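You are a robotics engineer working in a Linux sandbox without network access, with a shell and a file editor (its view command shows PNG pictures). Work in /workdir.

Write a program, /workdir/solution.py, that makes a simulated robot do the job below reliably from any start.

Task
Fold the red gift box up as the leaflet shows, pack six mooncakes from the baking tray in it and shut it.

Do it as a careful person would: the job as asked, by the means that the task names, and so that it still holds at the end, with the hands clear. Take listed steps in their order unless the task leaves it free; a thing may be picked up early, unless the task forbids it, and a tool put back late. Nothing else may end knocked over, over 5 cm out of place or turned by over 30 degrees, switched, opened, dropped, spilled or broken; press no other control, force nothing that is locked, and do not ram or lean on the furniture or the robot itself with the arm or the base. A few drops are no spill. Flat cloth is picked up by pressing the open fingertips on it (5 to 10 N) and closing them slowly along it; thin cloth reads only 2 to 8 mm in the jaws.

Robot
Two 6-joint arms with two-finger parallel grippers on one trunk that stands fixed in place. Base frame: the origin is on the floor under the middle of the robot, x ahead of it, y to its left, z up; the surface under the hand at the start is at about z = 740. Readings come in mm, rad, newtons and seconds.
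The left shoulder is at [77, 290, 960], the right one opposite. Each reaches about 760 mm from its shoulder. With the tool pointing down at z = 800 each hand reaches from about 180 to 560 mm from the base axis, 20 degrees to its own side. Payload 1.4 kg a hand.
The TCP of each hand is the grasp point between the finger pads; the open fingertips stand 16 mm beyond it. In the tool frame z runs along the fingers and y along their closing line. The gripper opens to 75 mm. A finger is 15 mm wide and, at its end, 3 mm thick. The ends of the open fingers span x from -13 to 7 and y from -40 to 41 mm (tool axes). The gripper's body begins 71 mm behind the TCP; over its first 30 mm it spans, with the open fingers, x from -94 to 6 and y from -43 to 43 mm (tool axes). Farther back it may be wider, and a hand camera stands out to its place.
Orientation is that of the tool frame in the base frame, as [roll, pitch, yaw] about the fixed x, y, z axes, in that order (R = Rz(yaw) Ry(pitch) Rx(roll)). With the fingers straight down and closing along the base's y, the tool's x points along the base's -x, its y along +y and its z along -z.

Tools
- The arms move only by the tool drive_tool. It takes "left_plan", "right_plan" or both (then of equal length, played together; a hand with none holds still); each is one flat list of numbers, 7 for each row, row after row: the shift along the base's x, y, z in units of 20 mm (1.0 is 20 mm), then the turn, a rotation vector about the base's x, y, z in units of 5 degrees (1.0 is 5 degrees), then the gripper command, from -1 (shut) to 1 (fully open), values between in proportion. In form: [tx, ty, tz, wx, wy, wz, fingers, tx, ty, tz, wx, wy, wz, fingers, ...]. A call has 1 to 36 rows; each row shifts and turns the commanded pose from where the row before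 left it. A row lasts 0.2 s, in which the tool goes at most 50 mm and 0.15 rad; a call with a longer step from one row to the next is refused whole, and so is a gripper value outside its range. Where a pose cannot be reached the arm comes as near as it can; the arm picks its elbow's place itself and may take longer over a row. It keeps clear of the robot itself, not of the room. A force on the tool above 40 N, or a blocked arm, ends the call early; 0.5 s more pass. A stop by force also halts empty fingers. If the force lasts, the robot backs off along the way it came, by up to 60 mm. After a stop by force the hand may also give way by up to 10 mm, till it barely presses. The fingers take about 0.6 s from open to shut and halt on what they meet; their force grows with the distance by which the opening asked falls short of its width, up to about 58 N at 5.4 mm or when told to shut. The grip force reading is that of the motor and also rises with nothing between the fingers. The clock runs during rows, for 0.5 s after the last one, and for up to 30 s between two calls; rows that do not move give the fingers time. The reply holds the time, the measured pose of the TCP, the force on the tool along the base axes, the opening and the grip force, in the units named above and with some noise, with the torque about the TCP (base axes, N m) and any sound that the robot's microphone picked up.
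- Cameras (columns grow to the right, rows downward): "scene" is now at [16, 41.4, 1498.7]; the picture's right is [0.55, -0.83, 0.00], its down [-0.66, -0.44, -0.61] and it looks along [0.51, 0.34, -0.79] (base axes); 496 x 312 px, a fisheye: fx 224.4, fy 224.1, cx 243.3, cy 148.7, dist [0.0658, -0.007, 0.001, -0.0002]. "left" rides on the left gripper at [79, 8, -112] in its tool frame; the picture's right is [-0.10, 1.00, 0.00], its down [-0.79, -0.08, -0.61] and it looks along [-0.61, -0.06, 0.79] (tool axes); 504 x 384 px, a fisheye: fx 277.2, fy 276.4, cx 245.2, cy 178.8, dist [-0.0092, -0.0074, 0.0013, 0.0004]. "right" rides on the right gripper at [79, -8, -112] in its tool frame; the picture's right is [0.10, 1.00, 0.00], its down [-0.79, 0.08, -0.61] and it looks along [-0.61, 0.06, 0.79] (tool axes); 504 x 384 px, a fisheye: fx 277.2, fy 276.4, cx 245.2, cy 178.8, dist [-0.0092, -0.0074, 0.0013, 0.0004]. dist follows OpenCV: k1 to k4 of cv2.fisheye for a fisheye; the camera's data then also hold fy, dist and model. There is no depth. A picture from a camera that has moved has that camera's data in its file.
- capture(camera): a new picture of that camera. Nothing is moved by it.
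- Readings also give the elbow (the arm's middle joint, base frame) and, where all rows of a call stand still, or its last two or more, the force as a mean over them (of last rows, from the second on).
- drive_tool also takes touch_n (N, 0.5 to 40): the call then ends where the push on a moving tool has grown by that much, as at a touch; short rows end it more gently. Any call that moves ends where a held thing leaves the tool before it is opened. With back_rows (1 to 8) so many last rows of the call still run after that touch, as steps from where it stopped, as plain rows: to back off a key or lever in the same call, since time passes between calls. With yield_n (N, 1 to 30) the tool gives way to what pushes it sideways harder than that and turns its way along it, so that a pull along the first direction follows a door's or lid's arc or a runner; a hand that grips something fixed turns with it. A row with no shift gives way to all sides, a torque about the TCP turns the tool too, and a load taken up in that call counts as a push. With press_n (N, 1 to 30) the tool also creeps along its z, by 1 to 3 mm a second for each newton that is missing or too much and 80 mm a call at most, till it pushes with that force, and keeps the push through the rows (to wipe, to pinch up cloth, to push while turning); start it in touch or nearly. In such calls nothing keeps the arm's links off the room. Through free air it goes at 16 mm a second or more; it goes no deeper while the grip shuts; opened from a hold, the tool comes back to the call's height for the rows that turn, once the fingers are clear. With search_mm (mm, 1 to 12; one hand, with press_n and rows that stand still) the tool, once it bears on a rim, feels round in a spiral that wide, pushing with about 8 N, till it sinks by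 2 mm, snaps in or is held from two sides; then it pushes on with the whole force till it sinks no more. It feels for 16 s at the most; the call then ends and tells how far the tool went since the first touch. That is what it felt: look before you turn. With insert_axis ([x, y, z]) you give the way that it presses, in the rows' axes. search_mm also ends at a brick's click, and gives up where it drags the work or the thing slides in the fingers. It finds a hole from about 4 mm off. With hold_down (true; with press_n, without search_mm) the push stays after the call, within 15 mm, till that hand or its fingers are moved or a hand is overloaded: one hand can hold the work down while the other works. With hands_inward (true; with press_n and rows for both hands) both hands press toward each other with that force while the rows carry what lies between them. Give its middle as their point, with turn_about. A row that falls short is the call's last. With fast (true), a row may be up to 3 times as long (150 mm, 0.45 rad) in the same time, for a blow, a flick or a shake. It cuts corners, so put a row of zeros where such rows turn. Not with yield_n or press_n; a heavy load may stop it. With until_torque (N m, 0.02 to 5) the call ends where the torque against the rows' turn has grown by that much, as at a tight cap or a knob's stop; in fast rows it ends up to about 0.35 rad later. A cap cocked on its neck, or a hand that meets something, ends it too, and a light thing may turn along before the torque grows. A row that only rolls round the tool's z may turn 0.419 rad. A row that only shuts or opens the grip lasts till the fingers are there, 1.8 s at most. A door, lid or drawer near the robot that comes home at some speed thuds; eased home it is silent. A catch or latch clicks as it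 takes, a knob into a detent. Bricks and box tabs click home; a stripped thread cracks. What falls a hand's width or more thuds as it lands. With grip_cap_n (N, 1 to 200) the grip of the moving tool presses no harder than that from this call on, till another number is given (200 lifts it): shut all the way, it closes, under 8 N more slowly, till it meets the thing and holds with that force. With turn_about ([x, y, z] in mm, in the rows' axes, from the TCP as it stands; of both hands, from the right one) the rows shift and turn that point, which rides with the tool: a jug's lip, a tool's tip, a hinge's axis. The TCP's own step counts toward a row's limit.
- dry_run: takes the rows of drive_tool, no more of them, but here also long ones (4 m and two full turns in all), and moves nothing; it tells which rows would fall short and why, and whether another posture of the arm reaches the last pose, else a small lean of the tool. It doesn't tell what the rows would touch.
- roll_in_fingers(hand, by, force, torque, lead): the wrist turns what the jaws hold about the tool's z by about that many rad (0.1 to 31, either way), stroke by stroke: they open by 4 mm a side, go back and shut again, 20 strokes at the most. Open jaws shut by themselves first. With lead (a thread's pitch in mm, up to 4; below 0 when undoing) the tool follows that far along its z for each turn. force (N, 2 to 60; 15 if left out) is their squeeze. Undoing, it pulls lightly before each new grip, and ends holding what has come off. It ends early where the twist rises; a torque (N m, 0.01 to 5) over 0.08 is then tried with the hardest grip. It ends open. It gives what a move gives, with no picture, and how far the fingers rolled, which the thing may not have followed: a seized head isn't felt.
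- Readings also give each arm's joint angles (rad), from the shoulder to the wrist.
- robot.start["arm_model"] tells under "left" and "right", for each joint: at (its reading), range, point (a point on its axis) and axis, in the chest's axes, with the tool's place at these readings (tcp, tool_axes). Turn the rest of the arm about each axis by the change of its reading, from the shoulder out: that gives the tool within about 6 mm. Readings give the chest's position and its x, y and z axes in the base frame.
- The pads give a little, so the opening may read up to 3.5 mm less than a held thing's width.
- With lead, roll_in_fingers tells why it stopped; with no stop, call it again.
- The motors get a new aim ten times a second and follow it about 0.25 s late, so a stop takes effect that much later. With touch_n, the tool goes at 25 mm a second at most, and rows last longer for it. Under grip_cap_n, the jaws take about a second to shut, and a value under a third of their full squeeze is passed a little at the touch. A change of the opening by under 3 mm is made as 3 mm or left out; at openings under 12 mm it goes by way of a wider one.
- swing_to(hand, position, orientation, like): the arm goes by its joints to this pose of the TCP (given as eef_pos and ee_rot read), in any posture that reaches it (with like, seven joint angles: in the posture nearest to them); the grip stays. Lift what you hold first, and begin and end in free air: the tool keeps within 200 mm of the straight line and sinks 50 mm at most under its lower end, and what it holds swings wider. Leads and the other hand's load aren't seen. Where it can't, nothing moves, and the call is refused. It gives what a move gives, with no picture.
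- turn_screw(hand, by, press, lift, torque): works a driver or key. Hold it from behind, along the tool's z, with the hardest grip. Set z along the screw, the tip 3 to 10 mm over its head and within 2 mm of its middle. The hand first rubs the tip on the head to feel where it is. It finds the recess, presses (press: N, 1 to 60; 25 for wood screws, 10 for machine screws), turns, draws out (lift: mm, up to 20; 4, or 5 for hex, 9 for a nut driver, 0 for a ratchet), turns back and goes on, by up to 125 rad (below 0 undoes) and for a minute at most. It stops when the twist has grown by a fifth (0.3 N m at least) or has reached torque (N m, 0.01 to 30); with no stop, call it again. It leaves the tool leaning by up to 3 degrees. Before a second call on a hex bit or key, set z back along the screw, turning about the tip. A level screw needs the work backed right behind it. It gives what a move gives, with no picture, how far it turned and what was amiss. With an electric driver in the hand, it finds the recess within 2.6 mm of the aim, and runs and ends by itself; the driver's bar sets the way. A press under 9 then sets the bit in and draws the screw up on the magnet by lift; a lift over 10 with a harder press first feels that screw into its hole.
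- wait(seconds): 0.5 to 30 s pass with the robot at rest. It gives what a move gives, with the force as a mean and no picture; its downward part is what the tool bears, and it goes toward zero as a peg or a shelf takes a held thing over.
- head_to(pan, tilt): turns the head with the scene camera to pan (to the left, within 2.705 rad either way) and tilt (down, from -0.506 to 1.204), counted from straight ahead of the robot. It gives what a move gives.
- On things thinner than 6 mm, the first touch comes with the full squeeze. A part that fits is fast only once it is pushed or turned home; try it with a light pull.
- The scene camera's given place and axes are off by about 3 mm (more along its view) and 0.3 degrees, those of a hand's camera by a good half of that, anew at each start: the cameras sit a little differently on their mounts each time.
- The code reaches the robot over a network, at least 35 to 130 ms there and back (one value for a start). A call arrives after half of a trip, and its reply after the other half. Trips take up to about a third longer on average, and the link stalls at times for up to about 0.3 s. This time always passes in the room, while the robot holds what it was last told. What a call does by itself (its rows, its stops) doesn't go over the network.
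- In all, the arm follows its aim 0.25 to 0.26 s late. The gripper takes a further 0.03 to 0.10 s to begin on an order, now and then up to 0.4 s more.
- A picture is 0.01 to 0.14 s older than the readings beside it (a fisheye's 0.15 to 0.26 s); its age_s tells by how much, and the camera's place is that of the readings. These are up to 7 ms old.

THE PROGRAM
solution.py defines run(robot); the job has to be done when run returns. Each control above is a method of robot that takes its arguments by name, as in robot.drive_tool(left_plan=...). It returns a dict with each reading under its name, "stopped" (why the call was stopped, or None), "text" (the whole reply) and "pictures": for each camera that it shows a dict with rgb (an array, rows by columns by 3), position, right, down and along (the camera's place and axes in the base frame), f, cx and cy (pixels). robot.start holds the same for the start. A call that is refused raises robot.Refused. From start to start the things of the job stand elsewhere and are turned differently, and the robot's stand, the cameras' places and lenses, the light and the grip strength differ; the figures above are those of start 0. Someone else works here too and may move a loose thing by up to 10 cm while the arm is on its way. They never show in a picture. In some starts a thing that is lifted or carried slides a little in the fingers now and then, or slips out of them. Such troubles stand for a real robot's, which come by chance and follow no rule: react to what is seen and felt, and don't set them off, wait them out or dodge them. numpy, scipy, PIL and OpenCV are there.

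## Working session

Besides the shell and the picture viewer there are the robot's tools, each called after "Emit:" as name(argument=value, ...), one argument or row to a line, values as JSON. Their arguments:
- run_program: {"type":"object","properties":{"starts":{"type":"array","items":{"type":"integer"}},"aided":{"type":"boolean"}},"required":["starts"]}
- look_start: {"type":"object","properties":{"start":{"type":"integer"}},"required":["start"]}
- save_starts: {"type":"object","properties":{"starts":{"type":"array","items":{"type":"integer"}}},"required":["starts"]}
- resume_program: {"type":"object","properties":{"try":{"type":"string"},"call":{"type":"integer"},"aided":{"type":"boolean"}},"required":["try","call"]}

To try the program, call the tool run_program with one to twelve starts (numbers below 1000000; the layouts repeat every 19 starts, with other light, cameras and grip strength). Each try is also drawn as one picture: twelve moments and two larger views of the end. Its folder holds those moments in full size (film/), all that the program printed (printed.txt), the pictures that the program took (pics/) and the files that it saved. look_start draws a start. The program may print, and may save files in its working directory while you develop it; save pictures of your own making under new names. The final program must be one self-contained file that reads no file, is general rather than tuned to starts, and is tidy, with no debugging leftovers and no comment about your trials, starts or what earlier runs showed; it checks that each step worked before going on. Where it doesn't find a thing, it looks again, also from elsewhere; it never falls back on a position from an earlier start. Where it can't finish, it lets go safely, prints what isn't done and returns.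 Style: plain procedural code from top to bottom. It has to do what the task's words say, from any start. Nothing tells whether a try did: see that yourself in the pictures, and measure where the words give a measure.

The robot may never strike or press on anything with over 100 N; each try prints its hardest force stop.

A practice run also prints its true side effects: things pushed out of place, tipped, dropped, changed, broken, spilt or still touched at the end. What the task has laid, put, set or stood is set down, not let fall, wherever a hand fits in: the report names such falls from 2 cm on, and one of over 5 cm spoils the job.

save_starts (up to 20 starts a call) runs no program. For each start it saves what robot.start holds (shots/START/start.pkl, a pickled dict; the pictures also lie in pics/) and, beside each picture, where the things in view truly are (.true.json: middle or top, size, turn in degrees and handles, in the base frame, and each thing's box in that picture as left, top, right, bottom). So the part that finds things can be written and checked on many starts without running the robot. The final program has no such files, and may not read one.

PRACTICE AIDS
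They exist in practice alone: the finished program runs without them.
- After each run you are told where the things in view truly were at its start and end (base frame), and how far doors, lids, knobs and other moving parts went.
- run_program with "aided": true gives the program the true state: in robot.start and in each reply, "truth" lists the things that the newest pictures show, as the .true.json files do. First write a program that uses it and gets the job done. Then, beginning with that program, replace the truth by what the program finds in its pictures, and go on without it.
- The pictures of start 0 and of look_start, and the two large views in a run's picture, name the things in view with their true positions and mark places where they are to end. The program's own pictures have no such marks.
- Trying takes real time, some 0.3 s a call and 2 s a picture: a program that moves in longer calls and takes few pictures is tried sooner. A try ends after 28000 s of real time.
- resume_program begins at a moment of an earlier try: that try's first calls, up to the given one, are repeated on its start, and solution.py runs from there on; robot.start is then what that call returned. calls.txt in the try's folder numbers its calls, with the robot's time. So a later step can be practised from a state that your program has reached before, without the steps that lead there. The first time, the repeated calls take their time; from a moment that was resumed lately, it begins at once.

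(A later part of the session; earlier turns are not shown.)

View /workdir/runs/117_start110/film.png

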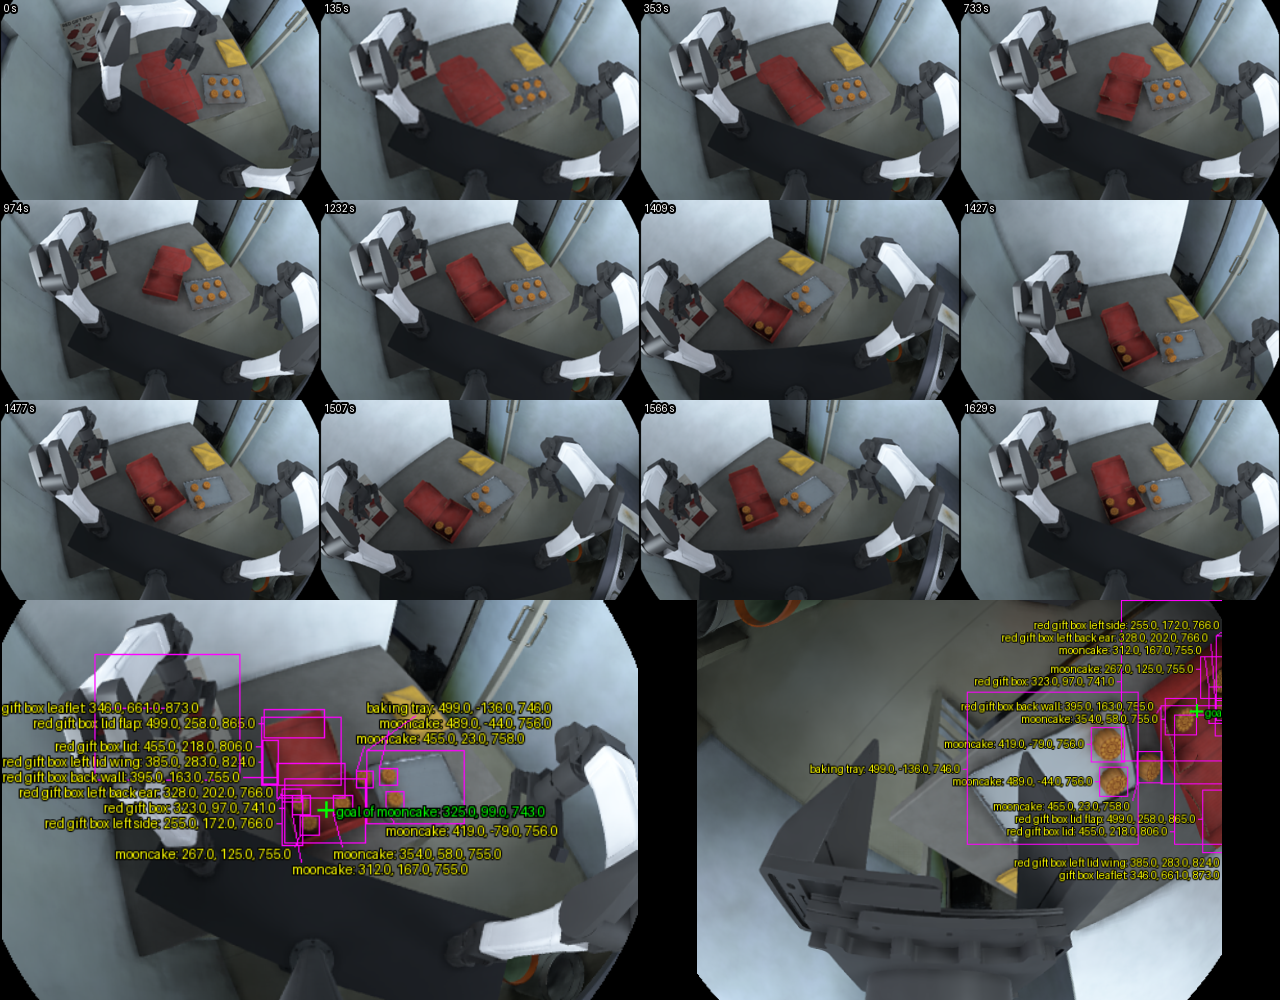

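```bash
cd /workdir/src; wc -l *.py; cat p8_top.py
```

```text
    96 dev.py
   246 p1_base.py
   144 p2_belief.py
   175 p3_move.py
   463 p4_vision.py
   296 p5_plan.py
   554 p6_strokes.py
   425 p7_steps.py
   291 p8_top.py
  2690 total

# ---------------------------------------------------------------- packing

def plan_cake(name, slot):
    choices, touched = [], ("table", name, "tray", "floor")
    feet = (S.cakes[name], opening_for(name)), (carry(box_pose(), (*slot, CARD)), 55)
    for lean in range(-32, 49, 8):
        rots = np.array([turn(Z, yaw) @ turn(Y, -lean) @ DOWN for yaw in range(0, 360, 10)])
        for hand in HANDS:
            ends = [fitting(hand, over_cake(rots, foot, gap), touched) for foot, gap in feet]
            firsts, seconds = (index[np.argsort(tight + np.abs(q[:, 4] - 45) / 20)[:3]] for index, _, tight, _, q in ends)
            choices += [((lean / 16) ** 2, partial(cake_path, name, slot, rots[a], rots[b])) for a in firsts for b in seconds]
    cost, hand, stroke, _ = choose(choices, touched)
    return planned(cost, partial(pack_cake, hand, stroke, name, slot))


def plan_packing(cakes=None, budget=None):
    """The first step of a way to fill the slots in their order, with the farthest cakes first.  A cake that no hand
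    can carry to a slot in one go is set down in the box's middle on its way."""
    known, packed, budget = S.cakes, S.packed, budget or [40]
    cakes, box = known if cakes is None else cakes, box_pose()
    spots = {name: carry(inverse(box), foot)[:2] for name, foot in cakes.items()}
    astray = [name for name in cakes if in_box(cakes[name])]

    def free(slot, name):
        return all(np.linalg.norm(np.subtract(slot, spot)) > 50 for spot in packed + [spots[each] for each in spots if each != name])
    moves = [(name, slot) for slot in SLOTS for name in astray or sorted(cakes, key=lambda name: -np.linalg.norm(spots[name])) if free(slot, name)]
    moves = [move for move in moves if astray or move[1] == moves[0][1]]
    moves += [(name, WAYSIDE) for name, _ in moves if not astray and free(WAYSIDE, name)]
    nearly = [name for name in astray if cdist([spots[name]], SLOTS).min() < 18]
    best = planned(150, partial(leave_cake, nearly[0])) if nearly else planned(np.inf if cakes else 0)
    for name, slot in moves:
        if best.cost < 100 or budget[0] <= 0:
            break
        budget[0] -= 1
        note_cakes(cakes)
        step = plan_cake(name, slot)
        if np.isfinite(step.cost):
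            left = {each: carry(box, (*slot, CARD)) if each == name else foot for each, foot in cakes.items() if each != name or slot == WAYSIDE}
            S.packed = packed + [slot] * (slot != WAYSIDE)
            step.cost = max(step.cost + 5 * (slot == WAYSIDE), min(plan_packing(left, budget).cost, 100 * len(left)))
            S.packed, best = packed, min(best, step, key=lambda each: each.cost)
    note_cakes(known)
    return best


def leave_cake(name):
    """Count a cake as packed that stands a little off its slot, where no hand can take it again."""
    S.packed = S.packed + [tuple(carry(inverse(box_pose()), S.cakes[name])[:2])]
    note_cakes({each: foot for each, foot in S.cakes.items() if each != name})


def put_back(hand, path):
    """Carry a cake back along its way and set it down where it was taken."""
    reached = min(range(2, len(path) - 2), key=lambda i: np.linalg.norm(difference(path[i].tool, tool_pose(hand))))
    go(hand, *[step_to(shifted(point.tool, 20 * Z), speed=70) for point in path[reached:2:-1]], step_to(path[2].tool, speed=50))
    open_gently(hand, 62)


def check_packed(view):
    """A cake that is seen off its slot still counts as packed if it leaves room for the others and for the lid's flaps."""
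    open_slots = [slot for slot in SLOTS if all(np.linalg.norm(np.subtract(slot, spot)) > 30 for spot in S.packed)]
    for foot in find_cakes(view):
        spot = carry(inverse(box_pose()), foot)[:2]
        if in_box(foot): log('   in box', spot)  #D
        others = [slot for slot in S.packed if not 9 < np.linalg.norm(spot - slot) < 30]
        harmless = spot[0] > -36 and abs(spot[1]) < 67 and all(np.linalg.norm(spot - slot) > 51 for slot in open_slots)
        S.packed = others + [tuple(spot)] * bool(harmless and len(others) < len(S.packed))


def still_there(view, name):
    """Where a picture shows a cake.  Break off if that is not where it was."""
    seen = min(loose_cakes(view), key=lambda foot: np.linalg.norm(foot - S.cakes[name]), default=np.inf)
    log('   cake off by', seen - S.cakes[name])  #D
    if np.linalg.norm(seen - S.cakes[name]) > 12:
        raise Interrupted("the cake has moved")
    return seen


def pack_cake(hand, stroke, name, slot):
    """Look for the cake from above it and from close by, take it, look at the box from above that, and set the cake down."""
    work_on(())
    approach(hand, stroke)
    S.cakes[name], shape = still_there(S.view, name), shape_with({})
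    path = stroke()
    must_follow(hand, path[:2])
    if S.setbacks < 3:
        still_there(take_picture(hand), name)
    try:
        must_follow(hand, path[2:-5])
        box_may_have_moved(2)
        glance(hand)
        check_unchanged(shape)
        must_follow(hand, stroke()[-5:])
    except Interrupted:
        if holds_cake(hand):
            put_back(hand, path)
        raise
    S.packed += [slot] * (slot != WAYSIDE)
    box_may_have_moved(2)
    check_packed(glance(hand))
    go_to_rest(hand)
    find_box()
    find_loose_cakes()


# ---------------------------------------------------------------- shutting

LID = ("back", "lid", "flap")
LID_TOUCHED = ("table", "flap", "lid", "top", "inner", "front")
FOLDING_FLAP = "folding the flap"


def lid_is_in():
    return min(bends()["back"], bends()["lid"]) > 70


def plan_shutting():
    """One hand swings the lid up, and then props the back wall, while the other tucks the flap in."""
    start = [bends()[name] for name in LID]
    tucks = [((pitch / 20) ** 2, partial(tuck_path, 0, turn(X, pitch) @ pointing(-Z, flip * X), start)) for pitch in range(-40, 41, 10) for flip in (1, -1)]
    ends = {partial(lambda tuck: tuck()[5:], tuck): (cost, tuck) for cost, tuck in tucks if any(review(h, tuck(), LID_TOUCHED) for h in HANDS)}
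    cost, hand, end, prop = choose([(cost, end) for end, (cost, _) in ends.items()], LID_TOUCHED, props(0, start[2]), ("table", *PANELS))
    waiting = hand and review(hand, ends[end][1]()[:3], LID_TOUCHED)
    if not waiting:
        return planned(np.inf)
    best = (np.inf, None)
    for more, swing in steered(partial(swing_path, 60 * S.arm[other(hand)].side, start), LID_TOUCHED):
        work, last = (review(other(hand), part, LID_TOUCHED) for part in (swing(), swing()[-4:]))
        if work:
            best = min(best, (more + work.penalty + crowding(last.spheres, [s[-1:] for s in waiting.spheres]), swing), key=lambda b: b[0])
    return planned((cost + best[0]) / 2, partial(shut_lid, hand, best[1], ends[end][1], prop))


def shut_lid(hand, swing, tuck, prop):
    """Swing the lid up and tuck it in.  If that is broken off, the creases spring back by about half."""
    work_on(("lid", "flap"))
    path, start = approach(other(hand), swing)[:-2], {name: bends()[name] for name in LID}
    S.guesses = [start] + [{**start, "back": 50, "lid": lid} for lid in (20, 35, 48)]
    try:
        must_follow(other(hand), path)
        expect(path[-1].angles, 5)
        box_may_have_moved(3)
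        tuck_lid(hand, tuck, prop)
    except Interrupted:
        clear_hands()
        expect({**start, "back": 50, "lid": max(start["lid"], 0.65 * bends()["lid"])}, 4)
        raise
    shaken({"lid": 90}, LID_TOUCHED)
    find_box()
    confirm()


def tuck_lid(hand, tuck, prop):
    helper = other(hand)
    path = approach(hand, tuck, leeway=25)[:3]
    must_follow(hand, path)
    go(helper, step_to(shifted(S.goal[helper].tool, 50 * Z)))
    expect(path[-1].angles, 5)
    go_to_rest(helper)
    must_follow(hand, tuck()[3:6])
    expect(tuck()[5].angles, 5)
    box_may_have_moved(3)
    propping = approach(helper, prop, leeway=25)
    must_follow(helper, propping)
    redo(FOLDING_FLAP)
    must_follow(hand, tuck()[6:])
    expect(tuck()[-1].angles, 5)
    back_out(helper, propping)
    go_to_rest(hand)
    go_to_rest(helper)


def plan_pat():
    return plan([(abs(v) / 20 + (lean / 14) ** 2, partial(pat_path, v, turn(turn(Z, way)[0], lean) @ turn(Z, spin) @ DOWN))
                 for v in (0, -30, 30) for lean in (0, 14, 28) for way in range(0, 360, 60) for spin in range(0, 360, 45)], LID_TOUCHED)


# ---------------------------------------------------------------- the job

# Places of the box (x, y, yaw) at which the arms are at ease with each part of the job.
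FOR_SIDES = [(390, 150, 10), (390, 190, 35)]
FOR_EARS = {"back": [(360, 125, 0), (380, 180, 35)], "front": [(400, 130, 5), (405, 180, 35)]}
FOR_FRONT = [(405, 170, 35), (450, 130, 10)]
FOR_WINGS = {"left": [(345, 120, 0), (360, 190, 20), (380, 240, -5)], "right": [(345, 120, 0), (300, 200, 0), (290, 270, 0)]}
FOR_BACK = [(375, 160, 30), (360, 120, 0)]
FOR_LID = [(355, 135, 45)]
MOST_TRIES = 6


def survey():
    """Find the blank, the leaflet and the cakes, and learn how the hands' readings are off."""
    move({hand: [step_to(RESTS[hand], 75, speed=200)] for hand in HANDS})
    gaze(*GAZE)
    expect(search_box(take_picture("scene")), 12)
    find_box()
    views = [S.view]
    find_loose_cakes()
    look("left")
    foot = find_leaflet(views + [S.view])
    if foot is None:
        gaze(0.9, 0.9)
        foot = find_leaflet(views + [S.view, take_picture("scene")])
        gaze(*GAZE)
    if foot is not None:
        note_leaflet(foot)
    note_table(*under_things())
    for hand in HANDS:
        first = inspect(hand, box_pose()[:3, 3], 110)
        inspect(hand, box_pose()[:3, 3], 75, first)
        go_to_rest(hand)
    find_box()


def job_step(what, planner, places, measure=lambda: 0, wanted=1, least=0, patience=2):
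    """A step is done when its measure has the wanted value.  Once it had that, or after so many tries, the least will do."""
    return SimpleNamespace(what=what, planner=planner, places=places, measure=measure, wanted=wanted, least=least, patience=patience)


def angle_of(*creases):
    return lambda: sum(bends()[name] for name in creases)


def lid_off_table():
    """The back wall's angle, which matters while a finger has yet to get under a wing."""
    return bends()["back"] if min(bends()[name + " wing"] for name in SIDES) < 20 else np.inf


def job_steps():
    """The steps of the job in their order."""
    left_side = partial(plan_ahead, ({}, partial(plan_side_lift, "left")), ({"left side": 12}, partial(plan_side_sweep, "left")))
    steps = [job_step("making room for the left side", left_side, FOR_SIDES, patience=1)]
    for name in SIDES:
        steps += [job_step(f"starting the {name} side", partial(plan_side_lift, name), FOR_SIDES, angle_of(name + " side"), 7, 5),
                  job_step(f"folding the {name} side up", partial(plan_side_sweep, name), FOR_SIDES, angle_of(name + " side"), 82, 62)]
    steps += [job_step(f"folding the {name} {end} ear in", partial(plan_ear, name, end), FOR_EARS[end], angle_of(f"{name} {end} ear"), 68, 55, 3)
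              for end in ("back", "front") for name in SIDES]
    steps += [job_step("starting the front wall", partial(plan_tilt, "front", (68, 60)), FOR_FRONT, angle_of("front"), 16, 12),
              job_step("rolling the front wall over the ears", plan_front_roll, FOR_FRONT, angle_of("front"), 78, 78),
              job_step("pressing the tabs home", plan_front_press, FOR_FRONT, lambda: S.clicks, 2, 0, 5),
              job_step("starting the back wall", partial(plan_tilt, "back", (66, 58, 50, 42)), FOR_BACK, lid_off_table, 5, 3, 3)]
    for name in SIDES:
        steps += [job_step(f"starting the {name} wing", partial(plan_wing_start, name), FOR_WINGS[name], angle_of(name + " wing"), 25, 20),
                  job_step(f"folding the {name} wing", partial(plan_wing_sweep, name), FOR_WINGS[name], angle_of(name + " wing"), 90, 75, 3)]
    steps += [job_step("raising the back wall", plan_back, FOR_BACK, lambda: np.inf if S.packed else angle_of("back", "lid")(), 26, 20, 3),
              job_step(FOLDING_FLAP, plan_flap, FOR_LID, lambda: np.inf if lid_is_in() else bends()["flap"], np.inf, 30, 1),
              job_step("making room for the cakes", partial(plan_ahead, ({}, plan_shutting), ({}, plan_packing)), FOR_LID, patience=1)]
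    steps += [job_step(f"packing mooncake {count}", plan_packing, FOR_LID, lambda: len(S.packed), count, count) for count in range(1, CAKES + 1)]
    return steps + [job_step("shutting the lid", plan_shutting, FOR_LID, lid_is_in, 1, 1),
                    job_step("pressing the lid down", plan_pat, FOR_LID, angle_of("back", "lid"), np.inf, 168, 1)]


def redo(what):
    """Count a step as not yet tried."""
    S.finished.discard(what)
    S.tries[what] = 0


def first_undone(steps):
    """The first step that is not done as the box now is."""
    for step in steps:
        content = step.what in S.finished or S.tries[step.what] >= step.patience
        if step.measure() < (step.least if content else step.wanted):
            return step
        if step.what not in S.finished: S.finished.add(step.what); checkpoint(step.what)  #D
        S.finished.add(step.what)
    return None


def work_through(steps):
    """Do the steps, going back to an earlier one whenever its work has come undone."""
    while step := first_undone(steps):
        S.setbacks = int(np.ceil(S.tries[step.what]))
        if S.tries[step.what] >= MOST_TRIES:
            raise Failed(f"{step.what} did not work")
        if step.what == STOP_AT: return  #D
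        S.clicks *= int(bends()["front"] > 70)
        S.refusals *= S.setbacks > 0
        S.tries[step.what] += attempt(step.what, step.planner, step.places)


def run(robot):
    begin(robot)
    steps = job_steps()
    try:
        survey()
        work_through(steps)
        print("The box is folded, packed with six mooncakes and shut.")
    except (Failed, Interrupted) as trouble:
        clear_hands()
        print(f"Stopped: {trouble}.  Not done:", ", ".join(step.what for step in steps[steps.index(first_undone(steps) or steps[-1]):]))
```

```bash
cd /workdir/src; cat p7_steps.py
```

```text
# ---------------------------------------------------------------- making a stroke

def go_to_rest(hand):
    if np.linalg.norm(difference(tool_pose(hand), RESTS[hand])) > 25:
        travel(hand, RESTS[hand], 75)
        recall_aim(hand)


def retreat(hand):
    """Let go, draw the fingers back and take the hand to its rest."""
    tool = tool_pose(hand)
    if hand in S.holding or S.now[hand + "_grip_force"] > 2 and S.now[hand + "_finger_gap"] > 1.5:
        set_opening(hand, min(S.now[hand + "_finger_gap"] + 12, 75))
    if room_from_things(arm_now(hand)[0], {}, ())[0] < 30:
        go(hand, step_to(tool, speed=60), step_to(shifted(tool, 15 * Z - 55 * tool[:3, 2]), speed=70))
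    go_to_rest(hand)


GAZE = (0.35, 1.1)


def gaze(pan, tilt):
    if S.gaze != (pan, tilt):
        act("head_to", pan=pan, tilt=tilt)
        S.gaze = pan, tilt


def find_box():
    """With the hands at rest, see where the box is and how it stands; if need be, with the head turned."""
    for pan, tilt in (GAZE, (0.7, 1.0), (0.0, 1.0), GAZE):
        gaze(pan, tilt)
        if look("scene") > 0.7:
            return gaze(*GAZE)
    raise Failed("the box is not to be seen")


def glance(hand):
    """Look with a hand's camera and, if that leaves doubt, with the head's.  Returns the hand's picture."""
    agreement, view = look(hand), S.view
    if agreement < 0.8:
        look("scene")
    return view


def inspect(hand, target, away, unlike=None):
    """Look at a point with a hand's camera, from a pose that suits the arm and differs from an earlier one."""
    tools = np.tile(np.eye(4), (len(ROTATIONS), 1, 1))
    tools[:, :3, :3], tools[:, :3, 3] = ROTATIONS, target - ROTATIONS @ (-0.45 * away, 0, away)
    index, own, tight, _, q = fitting(hand, step_to(tools, 75), ())
    if not len(index):
        return None
    pick = index[np.argmin(own + 4 * tight + np.abs(q[:, 5]) / 10 + (0 if unlike is None else np.abs(TURNS[unlike, index] - 55) / 3))]
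    travel(hand, tools[pick], 75)
    glance(hand)
    return pick


def loose_cakes(view):
    """The cakes in a picture that are not in their slots."""
    box = inverse(box_pose())
    return [foot for foot in find_cakes(view) if all(np.linalg.norm(carry(box, foot)[:2] - spot) > 25 for spot in S.packed)]


def note_loose_cakes(cakes):
    note_cakes({f"cake {i}": foot for i, foot in enumerate(cakes[:CAKES - len(S.packed)])})
    if len(S.cakes) == CAKES and not any(map(in_box, cakes)):
        note_tray(cakes[:CAKES])


def views_from_elsewhere():
    for pan, tilt in ((-0.1, 1.0), (0.5, 0.8)):
        gaze(pan, tilt)
        yield take_picture("scene")
    for hand in HANDS:
        yield take_picture(hand)
    for hand in HANDS:
        inspect(hand, box_pose()[:3, 3], 150)
        go_to_rest(hand)
        yield S.view


def find_loose_cakes():
    """Find the cakes that are yet to be packed in the last picture; look from elsewhere while some are missing."""
    cakes, views = loose_cakes(S.view), views_from_elsewhere()
    while len(cakes) + len(S.packed) < CAKES and (view := next(views, None)):
        cakes += [foot for foot in loose_cakes(view) if all(np.linalg.norm(foot - known) > 35 for known in cakes)]
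    gaze(*GAZE)
    if not cakes and len(S.packed) < CAKES:
        raise Failed("no mooncake is to be seen")
    note_loose_cakes(cakes)


def confirm():
    """Look closely at panels that have moved and were not seen since."""
    for hand in HANDS:
        if S.unseen:
            log('UNSEEN', S.unseen)  #D
            index = list(PANELS).index(min(S.unseen))
            inspect(hand, (placed_panels(S.mean[BOX], S.mean[BENDS])[index] @ PANEL_BLOCKS[index][0])[:3, 3], 110)
            go_to_rest(hand)
    S.unseen = {}


def check_unchanged(shape, leeway=12):
    """Break off if the box's pose and creases are no longer those that a stroke was planned for."""
    change = S.mean[:len(SHAPE)] - shape
    if np.linalg.norm(change[[0, 1, 5]] * (1, 1, 2)) > 12:
        raise Interrupted("the box has moved")
    unsure = DOUBLE_WALL if bends()["front"] > 78 else ("top",)
    if any(abs(by) > leeway for name, by in zip(CREASES, change[BENDS]) if name in S.worked and name not in unsure):
        raise Interrupted("a panel has moved")


def approach(hand, stroke, looking=True, leeway=12):
    """Take a hand to the start of a stroke and look from there.  Returns the stroke's path as it is after the look."""
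    shape = shape_with({})
    travel(hand, stroke()[0].tool, stroke()[0].gap)
    S.view = glance(hand) if looking else S.view
    check_unchanged(shape, leeway)
    if not allowed(hand, stroke()):
        raise Interrupted("the arm cannot follow")
    return stroke()


def must_follow(hand, path):
    if not follow(hand, path):
        raise Interrupted("a stroke was cut short")


def back_out(hand, path):
    """Take a hand back along the path by which it came."""
    go(hand, *[step_to(point.tool, point.gap, speed=80) for point in path[-2::-1]])


def shaken(changes, touched):
    """After a stroke, grow less sure of the box's place and of the creases, most of those that bore the stroke."""
    bearing = [PANELS[name].parent for name in CREASES if name in changes]
    for name, angle in bends().items():
        doubt(name, 6 if name in bearing else 3 if name in touched or abs(angle) > 5 else 0)
    box_may_have_moved(4)
    to_be_seen(changes)


def work_on(creases):
    """Note the creases that a stroke bends, and those that bear it.  Only these are expected to be found changed."""
    S.worked = {name for crease in CREASES if crease in creases for name in (crease, PANELS[crease].parent)}


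def carry_out(hand, stroke, hold, touched):
    """Make a stroke while the other hand holds the box, if it takes that; take the hands away and see what came of it."""
    before, held, changes = bends(), {}, {}
    work_on(stroke()[-1].angles)
    try:
        if hold:
            holding = approach(other(hand), hold)
            held = holding[-1].angles
            must_follow(other(hand), holding)
            expect(held, 2)
            box_may_have_moved(3)
        path = approach(hand, stroke, "back" not in held)
        changes = {name: value for name, value in path[-1].angles.items() if name not in held}
        S.guesses = [changes]
        must_follow(hand, path)
        expect(changes, 8)
        S.guesses = [{name: before[name] for name in changes if name in CREASES}]
    finally:
        expect({name: before[name] for name in held}, 4)
        shaken(changes, touched)
    if hold:
        back_out(other(hand), holding)
    close_up = take_picture(hand)
    go_to_rest(hand)
    go_to_rest(other(hand))
    find_box()
    cakes = loose_cakes(S.view)
    if len(cakes) + len(S.packed) >= CAKES:
        note_loose_cakes(cakes)
    recognise(close_up)
    confirm()


NO_WAY = "no pose of the hands fits"


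def no_way():
    raise Interrupted(NO_WAY)


def planned(cost, make=no_way):
    """A plan: what it costs, and the function that carries it out."""
    return SimpleNamespace(cost=cost, make=make if np.isfinite(cost) else no_way)


def plan(choices, touched, hold_choices=None, hands=HANDS):
    """The cost of the best way to make a stroke, and a function that makes it."""
    cost, hand, stroke, hold = choose(choices, ("table", *touched), hold_choices, hands=hands)
    return planned(cost, partial(carry_out, hand, stroke, hold, touched))


# ---------------------------------------------------------------- folding

def plan_side_lift(name):
    """Hold a side down and tilt the blank up about its crease: by the right rim, or by the left wall once that stands."""
    s = SIDES[name]
    if name == "left":
        choices = [(abs(u) / 20 + (pitch / 14) ** 2, partial(lift_path, u, turn(X, 11) @ turn(Y, pitch) @ pointing(-Z, flip * Y)))
                   for u in (0, -45, 45) for pitch in range(-40, 41, 10) for flip in (1, -1)]
    else:
        choices = [(cost + 44 - top, partial(tilt_path, "right side", wall, spot, rot, top, True))
                   for top in (44, 38) for cost, wall, spot, rot in wall_grips(["left side"], range(-36, 37, 12))]
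    tight = hits_robot(name + " side", 42)
    return plan([(cost + tight, stroke) for cost, stroke in choices], list(PANELS),
                holds(18, (0, 126 * s), (0, -2 * s), [(u, 126 * s) for u in (0, -35, 35)]))


def plan_side_sweep(name):
    """A side that lies low is first raised with little overlap.  Its ears end up bent a little outward."""
    s, crease = SIDES[name], name + " side"
    pushes = [((np.clip(1.05 * bends()[crease] - 2, 5, 14), 14), 65, 29, 4, 0)] * int(bends()[crease] < 25) + [((15, 15), 158, 88, 8, 14)]
    ears = {ear: -18 for ear in with_children(crease)[1:] if abs(bends()[ear]) < 20}
    choices = [(cost + abs(u) / 20, stroke) for u in (0, -45, 45)
               for cost, stroke in steered(partial(sweep_path, crease, (u, s * 151.2), -s * Y, pushes, False, ears), ("table", *with_children(crease)))]
    return plan(choices, with_children(crease), holds(20, (0, -66 * s), (0, 2 * s)))


def plan_ear(name, end):
    """A back ear is best pushed by the hand of its own side.  The other hand tends to wedge it on the back wall."""
    s, crease = SIDES[name], f"{name} {end} ear"
    e, top, seconds, awkward = (-1, 144, 3, 0) if end == "front" else (1, 152, 2, 40)
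    stroke = partial(sweep_path, crease, (e * 123, s * 143), -s * Y, [((34, 28), top, 0.57 * top, 10, seconds)], True, {})
    choices, hold_choices = steered(stroke, ("table", "floor", crease, end)), holds(14, (0, -66 * s)) + [(cost + 6, hold) for cost, hold in clamps(8)]
    plans = [plan([(cost + awkward * (hand != name), path) for cost, path in choices], ["floor", crease, end], hold_choices, [hand]) for hand in HANDS]
    return min(plans, key=lambda each: each.cost)


def plan_tilt(crease, tops):
    walls = [wall for wall in standing_walls() if wall != "front" and not S.packed]
    costs = {top: (tops[0] - top) / 2 + hits_robot(crease, top) for top in tops}
    return plan([(cost / 2 + costs[top], partial(tilt_path, crease, wall, spot, rot, top))
                 for top in tops for cost, wall, spot, rot in wall_grips(walls, range(-56, 57, 7))], [*walls, "floor"])


def astride_front(path, places):
    """Ways to take a path with the fingers on both sides of the front wall, best at the first of these places."""
    return [(abs(v - places[0]) / 30 + (pitch / 14) ** 2 + ((lean - 2) / 3) ** 2, partial(path, v, turn(Y, -lean) @ turn(X, pitch) @ pointing(-Z, flip * X)))
            for v in places for pitch in range(-36, 37, 12) for lean in (4, 0, -4) for flip in (1, -1)]


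FRONT_TOUCHED = [*with_children("front"), "left front ear", "right front ear", "floor"]


def plan_front_roll():
    half_rolled = bends()["top"] + bends()["inner"] > 68
    return plan(astride_front(relock_path if half_rolled else lock_path, (0, -28, 28)), FRONT_TOUCHED, clamps(12))


def plan_front_press():
    """Press on the locked wall over one tab, and the next time over the other."""
    return plan(astride_front(press_path, np.array([55, 40, 20]) * (-1) ** S.setbacks), FRONT_TOUCHED)


def plan_wing_start(name):
    s, wing = SIDES[name], name + " wing"
    return plan([((105 - top) / 4 + ((pitch - 10) / 25) ** 2 + abs(u - 225) / 15,
                  partial(twist_path, wing, wing, (u, s * 111), turn(Z, s * pitch) @ pointing(-s * Y, flip * Z), np.linspace(45, top, 4), 1, 75))
                 for top in (105, 90, 75) for u in (210, 228) for pitch in range(-10, 51, 10) for flip in (1, -1)], with_children("back"))


def plan_wing_sweep(name):
    s, wing = SIDES[name], name + " wing"
    flat = {name: 0 for name in ("back", "lid") if name == "back" or bends()[name] > 6}
    stroke = partial(sweep_path, wing, (200, s * 138.6), -s * Y, [((14, 14), 165, 98, 8, 5)], False, flat)
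    spots = [(u, v * s) for u in (145, 185, 225) for v in (-60, -10, 40, 75)]
    return plan(steered(stroke, ("table", wing, "lid")), [wing, "lid"], holds(18, (200, -10 * s), (0, 2 * s), spots, **flat))


def plan_back():
    course = np.linspace(bends()["back"], 90, 7)
    choices = [(6 * slip + (pitch / 20) ** 2 + (225 - u) / 15,
                partial(twist_path, "back", name + " wing", (u, s * 114), turn(Z, s * pitch) @ pointing(-s * Y, flip * Z), course, 3, 44, slip))
               for name, s in SIDES.items() for u in (205, 225) for pitch in range(-30, 31, 10) for flip in (1, -1) for slip in (0.25, 0.45, 0.65)]
    return plan(choices, with_children("back"), holds(15, (0, 0)) + clamps(8))


def plan_flap():
    grips = [(pitch, v) for pitch in range(-100, 101, 10) for v in ((-68, -30, 30, 68) if abs(pitch) < 40 else (68 * np.sign(pitch),))]
    return plan([(cost + abs(start - bends()["flap"]) / 15,
                  partial(twist_path, "flap", "flap", (288, v), turn(Z, pitch) @ pointing(-X, flip * Z), np.linspace(start, top, 5), hold, 70))
                 for cost, top, hold in ((0, 110, 1), (14, 102, 4), (45, 94, 12)) for start in (0, 25, 45) for pitch, v in grips for flip in (1, -1)],
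                ["back", "lid", "flap"])


# ---------------------------------------------------------------- moving the box to where the arms can work

def way_cramped(target):
    return max(cramped(on_the_way(target, share)) for share in (0.35, 0.7, 1))


def remoteness(place, target):
    return np.linalg.norm(np.subtract(place, target) * (1, 1, 3))


def plan_shift(target):
    """Pinch a standing wall and slide the box to the target, or a good part of the way."""
    grips = [(wall, (u, s * 122), -s * Y) for name, s in SIDES.items() for wall in {name + " side"} & set(standing_walls()) for u in (0, -40, 40)]
    grips += [("front", (u, v), X) for v in (0, -60, 60) for u in (-98, -110) if "front" in standing_walls()]
    return plan([((pitch / 18) ** 2 + 60 * (1 - share) + (spot[0] == -110) * 3,
                  partial(shift_path, wall, spot, turn(Z, pitch) @ pointing(inward, flip * Z), tuple(on_the_way(target, share).values())))
                 for wall, spot, inward in grips for pitch in range(-45, 46, 15) for flip in (1, -1) for share in (1, 0.5)],
                [*with_children("front"), "left side", "right side"])


def plan_slide(target):
    """Drag or shove the flat blank nearer to the target."""
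    here, choices = box_place(), []
    far = remoteness(here, target)
    for share in (1, 0.5):
        way = np.r_[target[:2] - here[:2], 0] * share * min(1, 120 / far)
        cost = 50 * remoteness(here + way, target) / far + way_cramped(here + way)
        choices += [(cost + (lean / 16) ** 2, partial(drag_path, turn(Z, spin) @ turn(Y, -lean) @ DOWN, way))
                    for spin in range(0, 360, 20) for lean in range(-24, 37, 12)]
        angle = np.clip(target[2] - here[2], -25, 25) * share
        for u, v in ((-155, 97.7), (-95, 149.2), (215, 138.6), (290, 86.5)) if abs(angle) > 3 else ():
            s = np.sign(angle * (BLANK_MIDDLE[0] - u))
            rim, inward = np.array([u, s * v, 0]), -s * Y
            cost = 50 * remoteness(shoved_place(rim, inward, angle), target) / far + way_cramped(shoved_place(rim, inward, angle))
            choices += [(cost + (pitch / 16) ** 2 + (lean / 16) ** 2,
                         partial(shove_path, rim, inward, turn(X, s * lean) @ turn(inward, pitch) @ pointing(-Z, flip * inward), angle))
                        for pitch in range(-40, 41, 10) for lean in (0, 12, -12, 24, -24) for flip in (1, -1)]
    return plan(choices, list(PANELS))


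def cost_if(changes, planner):
    """What a step would cost with these changes to the box."""
    mean, cakes = S.mean, S.cakes
    riding = {name: carry(inverse(box_pose()), foot) for name, foot in cakes.items() if in_box(foot)}
    S.mean = np.r_[shape_with(changes), mean[len(SHAPE):]]
    note_cakes({**cakes, **{name: carry(box_pose(), foot) for name, foot in riding.items()}})
    cost, S.mean = planner().cost, mean
    note_cakes(cakes)
    return cost


def plan_ahead(*steps):
    """The cost of the worst of several steps, each given as the changes made till then and its planner."""
    worst = 0
    for changes, planner in steps:
        worst = max(worst, cost_if(changes, planner)) if np.isfinite(worst) else worst
    return SimpleNamespace(cost=worst, make=lambda: None)


def better_place(planner, places, cost_here, stuck):
    """Near one of the places that suit a step, where the box has room and the step costs least; None to stay.
    The more the step is stuck, the less its present place is worth, and the wider the search goes."""
    width, near = 1 + stuck / 2, np.mgrid[-60:61:20, -60:61:20, -20:21:10].reshape(3, -1).T
    spots = np.vstack([place + width * near for place in places])

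    def round_about(place):
        return 12 * np.exp(-(np.linalg.norm((spots - place) * (1, 1, 3), axis=1) / (35 * width)) ** 2)
    odds = np.concatenate([3 * rank + np.linalg.norm(near * (1, 1, 3), axis=1) / 8 for rank in range(len(places))])
    odds += [remoteness(spot, box_place()) / 40 + cramped(at_place(spot)) + way_cramped(spot) for spot in spots]
    odds += stuck * round_about(box_place())
    best, found = (cost_here + 12 * stuck - SHIFT_COST, None), 0
    for _ in range(16 + 8 * stuck):
        pick = odds.argmin()
        if odds[pick] >= best[0] or found == 3:
            break
        cost = cost_if(at_place(spots[pick]), planner)
        found += np.isfinite(cost)
        log('   place', spots[pick], round(odds[pick]), np.round(cost))  #D
        best = min(best, (cost + odds[pick], spots[pick]), key=lambda b: b[0])
        odds += round_about(spots[pick])
        odds[pick] = np.inf
    return best[1]


SHIFT_COST = 25


def make_room_for(planner, places):
    """Plan a step, after moving the box if the arms work much better elsewhere."""
    step, target, searches = planner(), None, [0, np.clip(S.setbacks - 1, 0, 3)]
    for _ in range(8):
        note_table(carry(box_pose(), CUBE * (70, 90, 0)))
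        if target is None or remoteness(target, box_place()) < 15:
            target = better_place(planner, places, step.cost, searches.pop()) if searches else None
        if target is None:
            break
        shift = plan_shift(target) if standing_walls() else plan_slide(target)
        log('MOVE', box_place(), target, step.cost, shift.cost)  #D
        if not np.isfinite(shift.cost):
            break
        shift.make()
        S.guesses = []
        step = planner()
        if step.cost < SHIFT_COST + 15:
            break
    return step


def clear_hands():
    """Take both hands away, the upper one first."""
    for hand in 2 * sorted(HANDS, key=lambda hand: -tool_pose(hand)[2, 3]):
        with suppress(Interrupted):
            retreat(hand)


def attempt(what, planner, places):
    """Make one try at a step, and tell how much it counts.  If it is broken off, take the hands away and look afresh."""
    log('=====', what)  #D
    S.guesses = []
    try:
        make_room_for(planner, places).make()
        return 1
    except Interrupted as trouble:
        print(f"Broken off while {what}: {trouble}.")
        log('TROUBLE', trouble)  #D
        clear_hands()
        box_may_have_moved(6)
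        find_box()
        with suppress(Interrupted):
            find_loose_cakes()
            confirm()
        return 1.5 if str(trouble) == NO_WAY else 0.6
```

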